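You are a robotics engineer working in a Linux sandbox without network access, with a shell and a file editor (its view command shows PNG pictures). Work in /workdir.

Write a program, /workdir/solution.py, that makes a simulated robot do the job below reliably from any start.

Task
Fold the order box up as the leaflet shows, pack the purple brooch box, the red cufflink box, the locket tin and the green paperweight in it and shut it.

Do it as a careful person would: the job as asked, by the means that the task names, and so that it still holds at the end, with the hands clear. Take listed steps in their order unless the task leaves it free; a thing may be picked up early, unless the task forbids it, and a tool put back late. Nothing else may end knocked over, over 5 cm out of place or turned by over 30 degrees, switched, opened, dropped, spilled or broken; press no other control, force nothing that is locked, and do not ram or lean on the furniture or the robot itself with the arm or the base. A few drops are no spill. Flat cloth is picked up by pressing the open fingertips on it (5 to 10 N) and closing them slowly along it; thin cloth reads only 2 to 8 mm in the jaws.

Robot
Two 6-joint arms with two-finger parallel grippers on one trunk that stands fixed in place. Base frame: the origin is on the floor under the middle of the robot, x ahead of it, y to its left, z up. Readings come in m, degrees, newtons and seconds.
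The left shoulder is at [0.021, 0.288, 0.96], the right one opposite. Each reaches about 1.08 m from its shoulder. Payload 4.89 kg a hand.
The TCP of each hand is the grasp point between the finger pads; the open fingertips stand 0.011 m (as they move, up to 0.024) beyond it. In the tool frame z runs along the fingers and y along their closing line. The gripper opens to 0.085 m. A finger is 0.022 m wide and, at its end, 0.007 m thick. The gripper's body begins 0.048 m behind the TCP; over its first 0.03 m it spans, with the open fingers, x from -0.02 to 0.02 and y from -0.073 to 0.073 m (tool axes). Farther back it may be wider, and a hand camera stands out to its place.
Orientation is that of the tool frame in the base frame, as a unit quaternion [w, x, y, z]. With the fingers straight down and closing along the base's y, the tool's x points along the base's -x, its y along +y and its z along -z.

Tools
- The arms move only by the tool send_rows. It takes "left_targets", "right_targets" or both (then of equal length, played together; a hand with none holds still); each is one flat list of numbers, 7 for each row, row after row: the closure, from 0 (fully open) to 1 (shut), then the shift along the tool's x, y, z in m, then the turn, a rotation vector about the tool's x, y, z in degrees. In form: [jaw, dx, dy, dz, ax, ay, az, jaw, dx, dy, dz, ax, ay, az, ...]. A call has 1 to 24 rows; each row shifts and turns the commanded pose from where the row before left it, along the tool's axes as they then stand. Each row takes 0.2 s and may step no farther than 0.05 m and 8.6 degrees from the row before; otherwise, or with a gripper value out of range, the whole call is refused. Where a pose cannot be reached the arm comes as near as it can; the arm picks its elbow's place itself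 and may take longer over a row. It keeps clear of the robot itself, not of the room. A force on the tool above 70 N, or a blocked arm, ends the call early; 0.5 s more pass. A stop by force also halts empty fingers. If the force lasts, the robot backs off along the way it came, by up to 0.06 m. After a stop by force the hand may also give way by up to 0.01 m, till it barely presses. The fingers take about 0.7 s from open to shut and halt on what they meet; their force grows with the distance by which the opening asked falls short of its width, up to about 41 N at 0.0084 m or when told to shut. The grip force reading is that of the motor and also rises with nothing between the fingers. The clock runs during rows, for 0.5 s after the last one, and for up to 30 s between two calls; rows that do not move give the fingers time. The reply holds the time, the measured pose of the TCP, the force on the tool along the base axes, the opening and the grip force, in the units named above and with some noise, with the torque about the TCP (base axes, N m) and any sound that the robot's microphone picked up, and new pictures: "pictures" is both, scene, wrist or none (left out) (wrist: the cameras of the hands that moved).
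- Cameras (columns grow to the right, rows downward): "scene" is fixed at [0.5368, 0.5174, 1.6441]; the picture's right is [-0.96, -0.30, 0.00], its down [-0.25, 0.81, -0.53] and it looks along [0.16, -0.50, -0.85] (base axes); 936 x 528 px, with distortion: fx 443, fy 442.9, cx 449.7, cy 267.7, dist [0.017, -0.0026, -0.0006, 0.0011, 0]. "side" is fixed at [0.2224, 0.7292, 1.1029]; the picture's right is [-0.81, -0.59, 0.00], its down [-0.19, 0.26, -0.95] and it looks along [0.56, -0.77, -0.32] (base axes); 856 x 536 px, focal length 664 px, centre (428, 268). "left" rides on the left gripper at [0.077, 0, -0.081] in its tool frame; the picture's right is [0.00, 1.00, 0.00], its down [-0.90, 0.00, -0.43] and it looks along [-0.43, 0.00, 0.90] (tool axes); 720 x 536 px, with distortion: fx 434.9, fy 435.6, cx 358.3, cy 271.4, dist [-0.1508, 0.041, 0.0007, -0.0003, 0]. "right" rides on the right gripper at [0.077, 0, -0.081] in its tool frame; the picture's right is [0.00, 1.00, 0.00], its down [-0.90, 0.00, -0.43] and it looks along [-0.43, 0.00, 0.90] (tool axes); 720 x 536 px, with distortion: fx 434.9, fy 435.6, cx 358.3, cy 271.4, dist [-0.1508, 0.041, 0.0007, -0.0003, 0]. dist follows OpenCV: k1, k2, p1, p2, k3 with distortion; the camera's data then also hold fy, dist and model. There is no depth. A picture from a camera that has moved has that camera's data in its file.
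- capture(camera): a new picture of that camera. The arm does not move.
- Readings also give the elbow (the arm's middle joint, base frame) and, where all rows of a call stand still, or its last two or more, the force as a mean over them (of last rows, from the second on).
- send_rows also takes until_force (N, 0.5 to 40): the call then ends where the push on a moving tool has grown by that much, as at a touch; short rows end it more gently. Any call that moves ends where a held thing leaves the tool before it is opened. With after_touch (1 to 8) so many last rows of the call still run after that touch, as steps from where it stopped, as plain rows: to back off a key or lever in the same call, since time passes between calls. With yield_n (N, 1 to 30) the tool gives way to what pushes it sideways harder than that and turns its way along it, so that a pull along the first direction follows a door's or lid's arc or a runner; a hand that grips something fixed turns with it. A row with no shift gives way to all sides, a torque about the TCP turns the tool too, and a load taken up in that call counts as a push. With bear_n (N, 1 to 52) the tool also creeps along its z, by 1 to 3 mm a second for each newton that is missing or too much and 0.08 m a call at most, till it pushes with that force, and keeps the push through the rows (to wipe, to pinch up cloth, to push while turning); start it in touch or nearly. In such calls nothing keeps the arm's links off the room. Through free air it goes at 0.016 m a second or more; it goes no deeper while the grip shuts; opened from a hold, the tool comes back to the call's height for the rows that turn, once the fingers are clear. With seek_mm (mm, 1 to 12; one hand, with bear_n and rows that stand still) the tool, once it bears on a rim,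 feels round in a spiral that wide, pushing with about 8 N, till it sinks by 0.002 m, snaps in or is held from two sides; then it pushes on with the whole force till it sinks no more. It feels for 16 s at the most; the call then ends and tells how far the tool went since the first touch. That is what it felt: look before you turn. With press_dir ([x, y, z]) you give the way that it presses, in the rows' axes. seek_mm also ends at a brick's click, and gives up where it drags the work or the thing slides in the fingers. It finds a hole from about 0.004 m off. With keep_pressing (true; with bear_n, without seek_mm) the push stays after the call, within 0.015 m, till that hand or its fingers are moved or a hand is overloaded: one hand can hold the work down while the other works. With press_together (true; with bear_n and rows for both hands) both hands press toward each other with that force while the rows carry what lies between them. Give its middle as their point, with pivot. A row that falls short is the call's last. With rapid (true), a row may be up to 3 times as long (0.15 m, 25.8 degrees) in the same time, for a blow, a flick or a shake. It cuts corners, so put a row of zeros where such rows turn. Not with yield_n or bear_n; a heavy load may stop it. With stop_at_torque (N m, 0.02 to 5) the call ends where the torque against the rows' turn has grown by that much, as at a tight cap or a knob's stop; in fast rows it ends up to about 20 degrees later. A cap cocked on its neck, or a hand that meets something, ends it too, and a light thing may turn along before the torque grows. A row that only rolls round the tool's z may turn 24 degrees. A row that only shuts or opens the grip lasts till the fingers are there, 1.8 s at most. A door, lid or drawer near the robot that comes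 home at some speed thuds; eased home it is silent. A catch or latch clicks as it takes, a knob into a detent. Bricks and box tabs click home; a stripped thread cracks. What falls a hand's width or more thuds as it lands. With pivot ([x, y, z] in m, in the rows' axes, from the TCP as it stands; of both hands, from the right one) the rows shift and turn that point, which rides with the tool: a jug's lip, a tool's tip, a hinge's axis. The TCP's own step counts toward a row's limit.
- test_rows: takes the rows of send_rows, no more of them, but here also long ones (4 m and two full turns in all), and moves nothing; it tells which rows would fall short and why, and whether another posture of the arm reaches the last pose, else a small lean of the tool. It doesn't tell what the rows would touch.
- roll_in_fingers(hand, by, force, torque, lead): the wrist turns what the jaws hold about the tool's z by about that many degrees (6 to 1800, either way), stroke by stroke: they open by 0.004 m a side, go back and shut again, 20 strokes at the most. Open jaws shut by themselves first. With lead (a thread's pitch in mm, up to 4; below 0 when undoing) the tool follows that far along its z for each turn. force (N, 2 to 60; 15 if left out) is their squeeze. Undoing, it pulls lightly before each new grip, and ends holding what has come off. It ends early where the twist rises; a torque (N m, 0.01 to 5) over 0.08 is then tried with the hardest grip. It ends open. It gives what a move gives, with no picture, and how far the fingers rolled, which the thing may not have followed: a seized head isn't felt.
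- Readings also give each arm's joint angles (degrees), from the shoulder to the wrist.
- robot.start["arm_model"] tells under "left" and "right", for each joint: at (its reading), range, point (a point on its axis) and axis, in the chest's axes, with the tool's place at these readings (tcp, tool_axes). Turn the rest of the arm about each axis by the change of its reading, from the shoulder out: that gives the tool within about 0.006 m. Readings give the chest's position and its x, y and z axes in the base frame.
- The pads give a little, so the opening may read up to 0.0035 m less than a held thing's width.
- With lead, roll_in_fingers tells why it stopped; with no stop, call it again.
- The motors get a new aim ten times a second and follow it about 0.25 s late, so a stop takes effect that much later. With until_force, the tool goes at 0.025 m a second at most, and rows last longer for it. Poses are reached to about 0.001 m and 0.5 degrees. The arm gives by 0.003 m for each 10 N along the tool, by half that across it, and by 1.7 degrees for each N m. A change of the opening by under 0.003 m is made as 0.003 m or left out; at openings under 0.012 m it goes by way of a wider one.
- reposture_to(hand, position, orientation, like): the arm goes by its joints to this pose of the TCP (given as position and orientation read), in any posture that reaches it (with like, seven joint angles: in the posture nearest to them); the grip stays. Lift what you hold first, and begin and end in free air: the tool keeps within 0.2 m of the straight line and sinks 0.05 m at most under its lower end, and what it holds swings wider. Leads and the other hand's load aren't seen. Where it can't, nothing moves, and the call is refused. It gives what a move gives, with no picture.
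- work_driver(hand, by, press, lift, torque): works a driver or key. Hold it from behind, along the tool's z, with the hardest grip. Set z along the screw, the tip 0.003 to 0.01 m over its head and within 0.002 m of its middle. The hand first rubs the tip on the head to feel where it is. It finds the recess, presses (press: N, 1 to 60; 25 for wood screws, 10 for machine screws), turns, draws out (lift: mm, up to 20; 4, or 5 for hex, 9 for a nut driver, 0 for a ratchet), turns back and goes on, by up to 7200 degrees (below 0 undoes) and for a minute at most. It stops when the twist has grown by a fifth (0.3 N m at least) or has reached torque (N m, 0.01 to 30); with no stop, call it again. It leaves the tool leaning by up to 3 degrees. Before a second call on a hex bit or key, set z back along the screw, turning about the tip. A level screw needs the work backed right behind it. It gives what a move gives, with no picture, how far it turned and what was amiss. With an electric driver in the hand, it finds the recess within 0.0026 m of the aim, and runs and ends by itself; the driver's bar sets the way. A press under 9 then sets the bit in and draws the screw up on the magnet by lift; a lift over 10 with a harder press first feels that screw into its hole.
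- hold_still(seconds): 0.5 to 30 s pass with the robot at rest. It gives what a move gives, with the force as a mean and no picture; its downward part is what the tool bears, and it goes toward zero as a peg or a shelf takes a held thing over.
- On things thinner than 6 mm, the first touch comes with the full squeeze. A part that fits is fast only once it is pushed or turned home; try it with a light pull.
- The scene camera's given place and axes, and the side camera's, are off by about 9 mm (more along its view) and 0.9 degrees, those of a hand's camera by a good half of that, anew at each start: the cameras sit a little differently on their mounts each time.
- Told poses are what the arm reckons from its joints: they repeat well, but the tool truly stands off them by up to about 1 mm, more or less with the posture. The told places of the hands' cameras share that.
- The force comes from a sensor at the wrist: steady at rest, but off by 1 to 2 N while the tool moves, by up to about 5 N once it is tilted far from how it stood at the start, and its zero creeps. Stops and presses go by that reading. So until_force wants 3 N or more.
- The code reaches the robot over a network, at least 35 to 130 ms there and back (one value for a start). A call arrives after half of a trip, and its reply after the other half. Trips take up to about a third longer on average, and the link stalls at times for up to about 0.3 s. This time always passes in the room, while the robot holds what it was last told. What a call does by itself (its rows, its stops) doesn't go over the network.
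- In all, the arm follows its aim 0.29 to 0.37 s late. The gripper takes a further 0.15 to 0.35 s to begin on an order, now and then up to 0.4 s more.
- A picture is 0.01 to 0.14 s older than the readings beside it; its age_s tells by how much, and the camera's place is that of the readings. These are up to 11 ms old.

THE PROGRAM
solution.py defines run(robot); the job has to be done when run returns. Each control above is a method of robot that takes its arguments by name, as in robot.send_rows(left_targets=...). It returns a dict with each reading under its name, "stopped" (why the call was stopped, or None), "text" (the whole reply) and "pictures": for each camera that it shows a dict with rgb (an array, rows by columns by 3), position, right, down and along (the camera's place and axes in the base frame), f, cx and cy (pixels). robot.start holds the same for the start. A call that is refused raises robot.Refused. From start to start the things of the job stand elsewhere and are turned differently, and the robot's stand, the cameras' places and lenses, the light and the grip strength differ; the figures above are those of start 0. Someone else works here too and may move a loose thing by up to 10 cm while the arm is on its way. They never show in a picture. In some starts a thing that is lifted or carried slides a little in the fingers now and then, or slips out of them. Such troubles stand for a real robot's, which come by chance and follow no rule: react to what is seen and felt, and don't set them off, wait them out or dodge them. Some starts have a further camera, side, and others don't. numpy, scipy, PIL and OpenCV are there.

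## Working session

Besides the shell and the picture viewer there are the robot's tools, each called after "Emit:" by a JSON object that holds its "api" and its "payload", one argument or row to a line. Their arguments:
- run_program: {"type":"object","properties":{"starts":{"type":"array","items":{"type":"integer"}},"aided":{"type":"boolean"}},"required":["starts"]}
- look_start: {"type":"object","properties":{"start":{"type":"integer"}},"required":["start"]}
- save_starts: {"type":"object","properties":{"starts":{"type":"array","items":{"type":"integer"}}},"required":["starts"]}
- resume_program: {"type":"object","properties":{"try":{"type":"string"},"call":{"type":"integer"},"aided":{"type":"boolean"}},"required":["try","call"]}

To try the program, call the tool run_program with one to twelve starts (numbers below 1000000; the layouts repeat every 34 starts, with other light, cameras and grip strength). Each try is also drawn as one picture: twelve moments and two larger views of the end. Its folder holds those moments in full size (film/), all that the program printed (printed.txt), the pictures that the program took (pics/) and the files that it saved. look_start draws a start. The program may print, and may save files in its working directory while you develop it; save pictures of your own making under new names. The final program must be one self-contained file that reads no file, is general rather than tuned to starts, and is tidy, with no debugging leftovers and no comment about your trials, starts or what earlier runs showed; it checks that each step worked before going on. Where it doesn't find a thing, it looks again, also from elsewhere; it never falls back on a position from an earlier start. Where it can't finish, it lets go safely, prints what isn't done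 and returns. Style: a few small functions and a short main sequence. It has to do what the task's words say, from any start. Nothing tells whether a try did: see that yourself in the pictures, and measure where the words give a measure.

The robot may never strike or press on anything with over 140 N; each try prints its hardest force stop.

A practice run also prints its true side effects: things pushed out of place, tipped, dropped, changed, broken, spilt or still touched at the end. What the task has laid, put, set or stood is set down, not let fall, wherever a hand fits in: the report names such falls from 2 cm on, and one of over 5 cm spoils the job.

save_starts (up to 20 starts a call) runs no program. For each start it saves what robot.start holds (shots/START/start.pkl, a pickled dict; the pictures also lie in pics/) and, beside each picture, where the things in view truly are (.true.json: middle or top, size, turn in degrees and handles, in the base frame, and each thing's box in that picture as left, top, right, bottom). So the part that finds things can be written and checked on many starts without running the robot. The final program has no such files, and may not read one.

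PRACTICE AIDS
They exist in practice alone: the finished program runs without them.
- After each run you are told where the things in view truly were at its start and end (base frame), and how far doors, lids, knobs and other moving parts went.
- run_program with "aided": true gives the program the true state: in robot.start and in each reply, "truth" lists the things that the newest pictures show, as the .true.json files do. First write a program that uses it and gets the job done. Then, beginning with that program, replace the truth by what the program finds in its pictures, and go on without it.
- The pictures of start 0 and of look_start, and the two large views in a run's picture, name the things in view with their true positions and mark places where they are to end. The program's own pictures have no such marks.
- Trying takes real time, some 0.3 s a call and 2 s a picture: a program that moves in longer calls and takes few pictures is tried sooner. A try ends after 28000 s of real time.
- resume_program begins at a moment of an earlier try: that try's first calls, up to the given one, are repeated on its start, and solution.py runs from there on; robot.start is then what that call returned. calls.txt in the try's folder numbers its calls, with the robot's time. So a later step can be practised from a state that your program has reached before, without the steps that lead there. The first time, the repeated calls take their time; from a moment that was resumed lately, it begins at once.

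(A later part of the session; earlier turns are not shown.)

View /workdir/runs/062_start230/film.png

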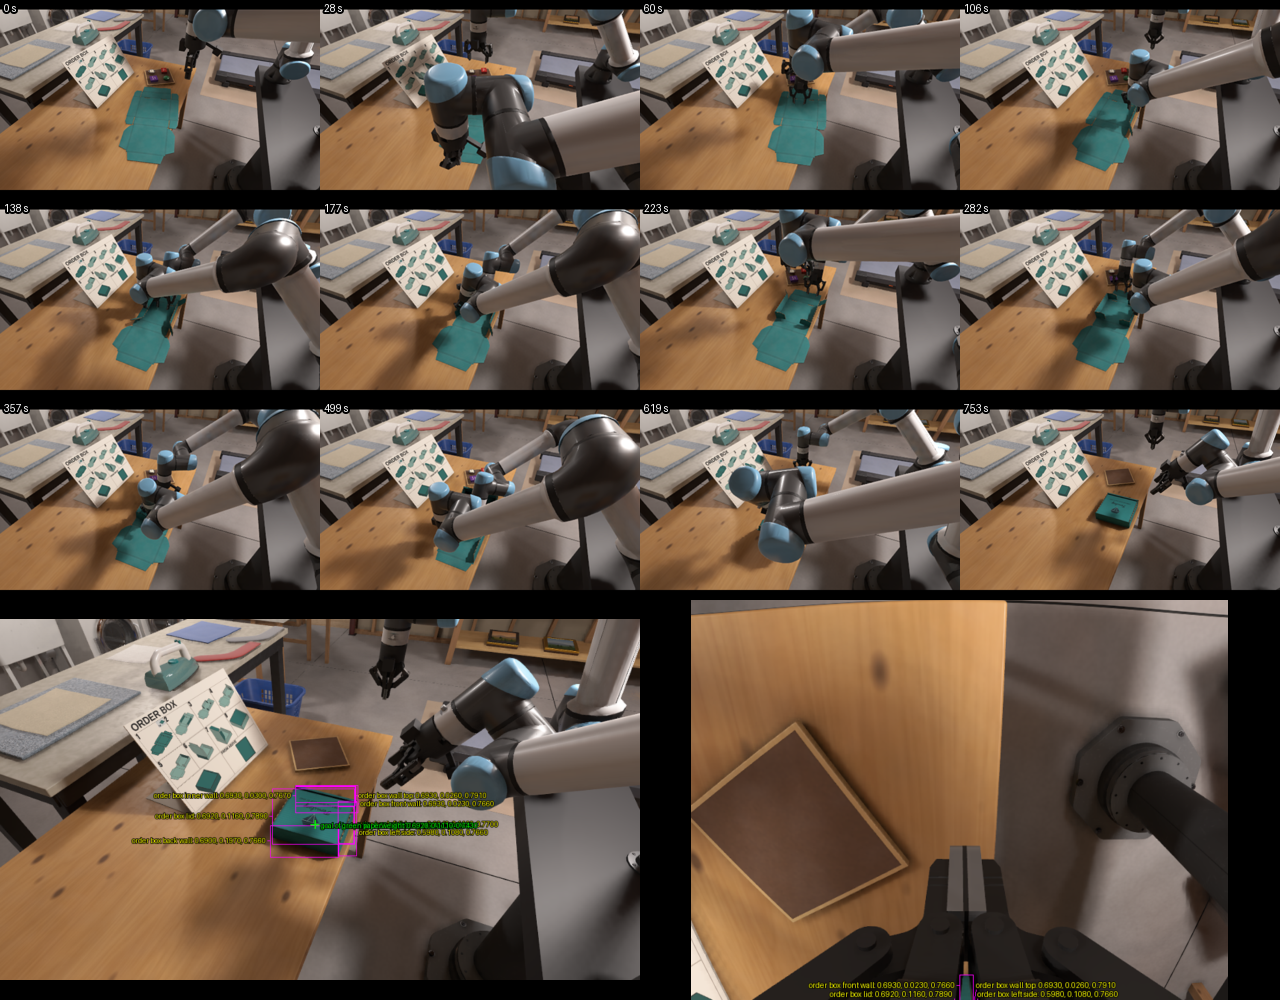

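Emit:
{"api": "run_program", "payload": {
  "starts": [5004,6134,7020,9101]
}}

```text
start 5004: the program ran to its end; ended at 778 s after 308 calls; force stops 0; side effects: none; picture: runs/063_start5004/film.png
truly, at the start (base frame, m): order box middle [0.806, 0.273, 0.741], turned -22.0 degrees; purple brooch box middle [0.895, -0.174, 0.762], turned -118.0 degrees; order box inside top [0.807, 0.275, 0.743], turned -22.0 degrees; red cufflink box middle [0.771, -0.203, 0.762], turned -128.0 degrees; locket tin middle [0.848, -0.25, 0.761], turned -122.0 degrees; green paperweight middle [0.818, -0.126, 0.762], turned -122.0 degrees; order box left front ear middle [0.654, 0.213, 0.741], turned to -0.0 degrees (shut 90.0, open 0.0); order box left side middle [0.695, 0.317, 0.741], turned to 0.0 degrees (shut 90.0, open 0.0); order box front wall middle [0.765, 0.17, 0.741], turned to -0.0 degrees (shut 90.0, open 0.0); order box wall top middle [0.755, 0.144, 0.741], turned to -0.0 degrees (shut 90.0, open 0.0); order box inner wall middle [0.745, 0.119, 0.741], turned to -0.0 degrees (shut 90.0, open 0.0); order box left back ear middle [0.736, 0.42, 0.741], turned to 0.0 degrees (shut 90.0, open 0.0); order box back wall middle [0.847, 0.377, 0.741], turned to -0.0 degrees (shut 90.0, open 0.0); order box right front ear middle [0.875, 0.125, 0.741], turned to -0.0 degrees (shut 90.0, open 0.0); order box right side middle [0.917, 0.229, 0.741], turned to 0.0 degrees (shut 90.0, open 0.0); order box left lid wing middle [0.786, 0.519, 0.741], turned to 0.0 degrees (shut 90.0, open 0.0)
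truly, at the end (base frame, m): order box middle [0.737, 0.058, 0.741], turned 1.0 degrees; purple brooch box middle [0.702, 0.092, 0.753], turned -87.0 degrees; order box inside top [0.737, 0.059, 0.743], turned 1.0 degrees; red cufflink box middle [0.705, 0.034, 0.753], turned -89.0 degrees; locket tin middle [0.772, 0.032, 0.752], turned -103.0 degrees; green paperweight middle [0.769, 0.096, 0.753], turned -107.0 degrees; order box left lid wing middle [0.649, 0.06, 0.772], turned to 95.6 degrees (shut 90.0, open 0.0); order box left side middle [0.643, 0.056, 0.766], turned to 90.5 degrees (shut 90.0, open 0.0); order box left back ear middle [0.669, 0.14, 0.766], turned to 89.5 degrees (shut 90.0, open 0.0); order box left front ear middle [0.674, -0.027, 0.766], turned to 89.6 degrees (shut 90.0, open 0.0); order box lid middle [0.737, 0.065, 0.791], turned to 92.5 degrees (shut 90.0, open 0.0); order box wall top middle [0.739, -0.026, 0.791], turned to 85.1 degrees (shut 90.0, open 0.0); order box lid flap middle [0.739, -0.018, 0.771], turned to 87.1 degrees (shut 90.0, open 0.0); order box inner wall middle [0.739, -0.022, 0.767], turned to 94.0 degrees (shut 90.0, open 0.0); order box back wall middle [0.736, 0.145, 0.766], turned to 87.4 degrees (shut 90.0, open 0.0); order box front wall middle [0.739, -0.029, 0.766], turned to 89.4 degrees (shut 90.0, open 0.0)
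truly, parts that move: order box left front ear turns from 90 (shut) to 0 (open) degrees: -0 at the start, -62.3 to 159.9 on the way, 89.6 at the end; order box left side turns from 90 (shut) to 0 (open) degrees: 0 at the start, 0 to 155.8 on the way, 90.5 at the end; order box front wall turns from 90 (shut) to 0 (open) degrees: -0 at the start, -0.3 to 90.5 on the way, 89.4 at the end; order box wall top turns from 90 (shut) to 0 (open) degrees: -0 at the start, -0.3 to 98.7 on the way, 85.1 at the end; order box inner wall turns from 90 (shut) to 0 (open) degrees: -0 at the start, -0 to 109 on the way, 94 at the end; order box left back ear turns from 90 (shut) to 0 (open) degrees: 0 at the start, -62.3 to 163.6 on the way, 89.5 at the end; order box back wall turns from 90 (shut) to 0 (open) degrees: -0 at the start, -0 to 90.7 on the way, 87.4 at the end; order box right front ear turns from 90 (shut) to 0 (open) degrees: -0 at the start, -62.3 to 156.7 on the way, 89.6 at the end
The box is folded, packed and shut.

start 6134: the program ran to its end; ended at 722 s after 281 calls; force stops 0; side effects: none; picture: runs/063_start6134/film.png
truly, at the start (base frame, m): order box middle [0.817, 0.225, 0.741], turned -36.0 degrees; purple brooch box middle [0.813, -0.105, 0.762], turned -90.0 degrees; order box inside top [0.818, 0.226, 0.743], turned -36.0 degrees; red cufflink box middle [0.717, -0.188, 0.762], turned -100.0 degrees; locket tin middle [0.807, -0.194, 0.761], turned -94.0 degrees; green paperweight middle [0.723, -0.099, 0.762], turned -94.0 degrees; order box left front ear middle [0.654, 0.204, 0.741], turned to -0.0 degrees (shut 90.0, open 0.0); order box left side middle [0.72, 0.295, 0.741], turned to 0.0 degrees (shut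 90.0, open 0.0); order box front wall middle [0.751, 0.135, 0.741], turned to -0.0 degrees (shut 90.0, open 0.0); order box wall top middle [0.735, 0.112, 0.741], turned to -0.0 degrees (shut 90.0, open 0.0); order box inner wall middle [0.718, 0.09, 0.741], turned to -0.0 degrees (shut 90.0, open 0.0); order box left back ear middle [0.786, 0.384, 0.741], turned to 0.0 degrees (shut 90.0, open 0.0); brown project board middle [0.765, -0.147, 0.746], turned -94.0 degrees; order box right front ear middle [0.846, 0.064, 0.741], turned to -0.0 degrees (shut 90.0, open 0.0); order box back wall middle [0.882, 0.315, 0.741], turned to -0.0 degrees (shut 90.0, open 0.0); order box right side middle [0.913, 0.155, 0.741], turned to 0.0 degrees (shut 90.0, open 0.0)
truly, at the end (base frame, m): order box middle [0.691, 0.062, 0.741], turned -1.0 degrees; purple brooch box middle [0.658, 0.096, 0.753], turned -91.0 degrees; order box inside top [0.691, 0.064, 0.743], turned -1.0 degrees; red cufflink box middle [0.657, 0.034, 0.753], turned -91.0 degrees; locket tin middle [0.725, 0.032, 0.752], turned -82.0 degrees; green paperweight middle [0.724, 0.094, 0.753], turned -79.0 degrees; order box left lid wing middle [0.604, 0.067, 0.77], turned to 97.6 degrees (shut 90.0, open 0.0); order box left side middle [0.597, 0.063, 0.766], turned to 90.6 degrees (shut 90.0, open 0.0); order box left back ear middle [0.626, 0.146, 0.766], turned to 89.5 degrees (shut 90.0, open 0.0); order box left front ear middle [0.625, -0.02, 0.766], turned to 89.6 degrees (shut 90.0, open 0.0); order box lid middle [0.691, 0.069, 0.789], turned to 93.3 degrees (shut 90.0, open 0.0); order box wall top middle [0.69, -0.022, 0.791], turned to 84.4 degrees (shut 90.0, open 0.0); order box lid flap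 middle [0.69, -0.013, 0.768], turned to 86.4 degrees (shut 90.0, open 0.0); order box inner wall middle [0.69, -0.018, 0.767], turned to 94.7 degrees (shut 90.0, open 0.0); order box back wall middle [0.693, 0.15, 0.766], turned to 87.5 degrees (shut 90.0, open 0.0); order box front wall middle [0.69, -0.025, 0.766], turned to 89.4 degrees (shut 90.0, open 0.0)
truly, parts that move: order box left front ear turns from 90 (shut) to 0 (open) degrees: -0 at the start, -61.4 to 160.1 on the way, 89.6 at the end; order box left side turns from 90 (shut) to 0 (open) degrees: 0 at the start, 0 to 155.5 on the way, 90.6 at the end; order box front wall turns from 90 (shut) to 0 (open) degrees: -0 at the start, -0.2 to 90.5 on the way, 89.4 at the end; order box wall top turns from 90 (shut) to 0 (open) degrees: -0 at the start, -0.3 to 98.6 on the way, 84.4 at the end; order box inner wall turns from 90 (shut) to 0 (open) degrees: -0 at the start, -0 to 108.7 on the way, 94.7 at the end; order box left back ear turns from 90 (shut) to 0 (open) degrees: 0 at the start, -61.4 to 162.6 on the way, 89.5 at the end; order box right front ear turns from 90 (shut) to 0 (open) degrees: -0 at the start, -66.1 to 159.2 on the way, 89.6 at the end; order box back wall turns from 90 (shut) to 0 (open) degrees: -0 at the start, -0 to 90.6 on the way, 87.5 at the end
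The box is folded, packed and shut.

start 7020: the program ran to its end; ended at 786 s after 303 calls; force stops 0; side effects: none; picture: runs/063_start7020/film.png
truly, at the start (base frame, m): order box middle [0.777, 0.275, 0.741], turned 5.0 degrees; purple brooch box middle [0.762, -0.03, 0.762], turned -85.0 degrees; order box inside top [0.777, 0.276, 0.743], turned 5.0 degrees; red cufflink box middle [0.674, -0.122, 0.762], turned -95.0 degrees; locket tin middle [0.764, -0.12, 0.761], turned -89.0 degrees; green paperweight middle [0.672, -0.032, 0.762], turned -89.0 degrees; order box left side middle [0.658, 0.264, 0.741], turned to 0.0 degrees (shut 90.0, open 0.0); order box left back ear middle [0.648, 0.374, 0.741], turned to 0.0 degrees (shut 90.0, open 0.0); order box left front ear middle [0.669, 0.152, 0.741], turned to -0.0 degrees (shut 90.0, open 0.0); order box back wall middle [0.767, 0.386, 0.741], turned to -0.0 degrees (shut 90.0, open 0.0); order box front wall middle [0.787, 0.164, 0.741], turned to -0.0 degrees (shut 90.0, open 0.0); order box left lid wing middle [0.648, 0.484, 0.741], turned to 0.0 degrees (shut 90.0, open 0.0); brown project board middle [0.718, -0.076, 0.746], turned -89.0 degrees; order box wall top middle [0.79, 0.136, 0.741], turned to -0.0 degrees (shut 90.0, open 0.0); order box lid middle [0.757, 0.491, 0.741], turned to 0.0 degrees (shut 90.0, open 0.0); order box inner wall middle [0.792, 0.109, 0.741], turned to -0.0 degrees (shut 90.0, open 0.0)
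truly, at the end (base frame, m): order box middle [0.686, 0.131, 0.741], turned 1.0 degrees; purple brooch box middle [0.652, 0.164, 0.753], turned -88.0 degrees; order box inside top [0.686, 0.133, 0.743], turned 1.0 degrees; red cufflink box middle [0.654, 0.102, 0.753], turned -88.0 degrees; locket tin middle [0.722, 0.104, 0.752], turned -72.0 degrees; green paperweight middle [0.719, 0.166, 0.753], turned -73.0 degrees; order box left lid wing middle [0.599, 0.134, 0.769], turned to 97.2 degrees (shut 90.0, open 0.0); order box left side middle [0.592, 0.129, 0.766], turned to 90.9 degrees (shut 90.0, open 0.0); order box left back ear middle [0.618, 0.213, 0.766], turned to 89.5 degrees (shut 90.0, open 0.0); order box left front ear middle [0.624, 0.046, 0.766], turned to 89.6 degrees (shut 90.0, open 0.0); order box lid middle [0.686, 0.138, 0.788], turned to 94.3 degrees (shut 90.0, open 0.0); order box wall top middle [0.688, 0.048, 0.791], turned to 84.8 degrees (shut 90.0, open 0.0); order box inner wall middle [0.688, 0.052, 0.767], turned to 94.3 degrees (shut 90.0, open 0.0); order box lid flap middle [0.688, 0.056, 0.765], turned to 85.4 degrees (shut 90.0, open 0.0); order box back wall middle [0.684, 0.219, 0.766], turned to 87.6 degrees (shut 90.0, open 0.0); order box front wall middle [0.689, 0.044, 0.766], turned to 89.4 degrees (shut 90.0, open 0.0)
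truly, parts that move: order box left side turns from 90 (shut) to 0 (open) degrees: 0 at the start, -0.2 to 157.6 on the way, 90.9 at the end; order box left back ear turns from 90 (shut) to 0 (open) degrees: 0 at the start, -67.9 to 162.5 on the way, 89.5 at the end; order box left front ear turns from 90 (shut) to 0 (open) degrees: -0 at the start, -68 to 161.1 on the way, 89.6 at the end; order box back wall turns from 90 (shut) to 0 (open) degrees: -0 at the start, -0 to 90.6 on the way, 87.6 at the end; order box front wall turns from 90 (shut) to 0 (open) degrees: -0 at the start, -0.3 to 90.5 on the way, 89.4 at the end; order box left lid wing turns from 90 (shut) to 0 (open) degrees: 0 at the start, -0.2 to 163.9 on the way, 97.2 at the end; order box wall top turns from 90 (shut) to 0 (open) degrees: -0 at the start, -0.2 to 98 on the way, 84.8 at the end; order box lid turns from 90 (shut) to 0 (open) degrees: 0 at the start, -0.9 to 94.3 on the way, 94.3 at the end
The box is folded, packed and shut.

start 9101: the program ran to its end; ended at 756 s after 294 calls; force stops 0; side effects: none; picture: runs/063_start9101/film.png
truly, at the start (base frame, m): order box middle [0.847, 0.176, 0.741], turned -13.0 degrees; purple brooch box middle [0.853, -0.234, 0.762], turned 11.0 degrees; order box inside top [0.847, 0.178, 0.743], turned -13.0 degrees; red cufflink box middle [0.953, -0.312, 0.762], turned 1.0 degrees; locket tin middle [0.942, -0.223, 0.761], turned 7.0 degrees; green paperweight middle [0.864, -0.323, 0.762], turned 7.0 degrees; order box left back ear middle [0.755, 0.31, 0.741], turned to 0.0 degrees (shut 90.0, open 0.0); order box left side middle [0.731, 0.202, 0.741], turned to 0.0 degrees (shut 90.0, open 0.0);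 order box left lid wing middle [0.789, 0.415, 0.741], turned to 0.0 degrees (shut 90.0, open 0.0); order box back wall middle [0.871, 0.285, 0.741], turned to -0.0 degrees (shut 90.0, open 0.0); order box left front ear middle [0.706, 0.092, 0.741], turned to -0.0 degrees (shut 90.0, open 0.0); order box lid middle [0.894, 0.388, 0.741], turned to 0.0 degrees (shut 90.0, open 0.0); brown project board middle [0.903, -0.273, 0.746], turned 7.0 degrees; order box front wall middle [0.823, 0.067, 0.741], turned to -0.0 degrees (shut 90.0, open 0.0); order box wall top middle [0.816, 0.04, 0.741], turned to -0.0 degrees (shut 90.0, open 0.0); order box right back ear middle [0.987, 0.258, 0.741], turned to 0.0 degrees (shut 90.0, open 0.0)
truly, at the end (base frame, m): order box middle [0.737, 0.028, 0.741], turned -1.0 degrees; purple brooch box middle [0.705, 0.067, 0.753], turned -1.0 degrees; order box inside top [0.737, 0.03, 0.743], turned -1.0 degrees; red cufflink box middle [0.705, 0.002, 0.753], turned 89.0 degrees; locket tin middle [0.772, -0.001, 0.752], turned 33.0 degrees; green paperweight middle [0.771, 0.063, 0.753], turned 21.0 degrees; order box left side middle [0.643, 0.029, 0.766], turned to 90.7 degrees (shut 90.0, open 0.0); order box left lid wing middle [0.65, 0.034, 0.769], turned to 97.6 degrees (shut 90.0, open 0.0); order box left back ear middle [0.671, 0.112, 0.766], turned to 89.5 degrees (shut 90.0, open 0.0); order box left front ear middle [0.671, -0.054, 0.766], turned to 89.6 degrees (shut 90.0, open 0.0); order box lid middle [0.737, 0.035, 0.788], turned to 94.4 degrees (shut 90.0, open 0.0); order box wall top middle [0.736, -0.055, 0.791], turned to 84.7 degrees (shut 90.0, open 0.0); order box inner wall middle [0.736, -0.051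, 0.767], turned to 94.4 degrees (shut 90.0, open 0.0); order box lid flap middle [0.736, -0.047, 0.765], turned to 85.4 degrees (shut 90.0, open 0.0); order box back wall middle [0.738, 0.116, 0.766], turned to 87.6 degrees (shut 90.0, open 0.0); order box front wall middle [0.736, -0.059, 0.766], turned to 89.4 degrees (shut 90.0, open 0.0)
truly, parts that move: order box left back ear turns from 90 (shut) to 0 (open) degrees: 0 at the start, -59.7 to 162.8 on the way, 89.5 at the end; order box left side turns from 90 (shut) to 0 (open) degrees: 0 at the start, 0 to 155 on the way, 90.7 at the end; order box left lid wing turns from 90 (shut) to 0 (open) degrees: 0 at the start, -0.3 to 164.5 on the way, 97.6 at the end; order box back wall turns from 90 (shut) to 0 (open) degrees: -0 at the start, -0.6 to 90.6 on the way, 87.6 at the end; order box left front ear turns from 90 (shut) to 0 (open) degrees: -0 at the start, -59.7 to 160.2 on the way, 89.6 at the end; order box lid turns from 90 (shut) to 0 (open) degrees: 0 at the start, -0.9 to 94.4 on the way, 94.4 at the end; order box front wall turns from 90 (shut) to 0 (open) degrees: -0 at the start, -0.2 to 90.5 on the way, 89.4 at the end; order box wall top turns from 90 (shut) to 0 (open) degrees: -0 at the start, -0.5 to 98.3 on the way, 84.7 at the end
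The box is folded, packed and shut.
```

```bash
cd /workdir && cmp solution.py runs/063_start9101/solution.py && echo same && grep -nE "open\(|pickle|truth|json|log\(" solution.py; grep -n "^import\|^from" solution.py; cat runs/06[0-3]*/printed.txt | sort | uniq -c
```

```text
same
6:import re
7:from collections import namedtuple
8:from contextlib import contextmanager, suppress
9:from dataclasses import dataclass, field, replace
11:import cv2
12:import numpy as np
13:from scipy.ndimage import map_coordinates
14:from scipy.optimize import least_squares
15:from scipy.spatial.transform import Rotation
     16 The box is folded, packed and shut.
```

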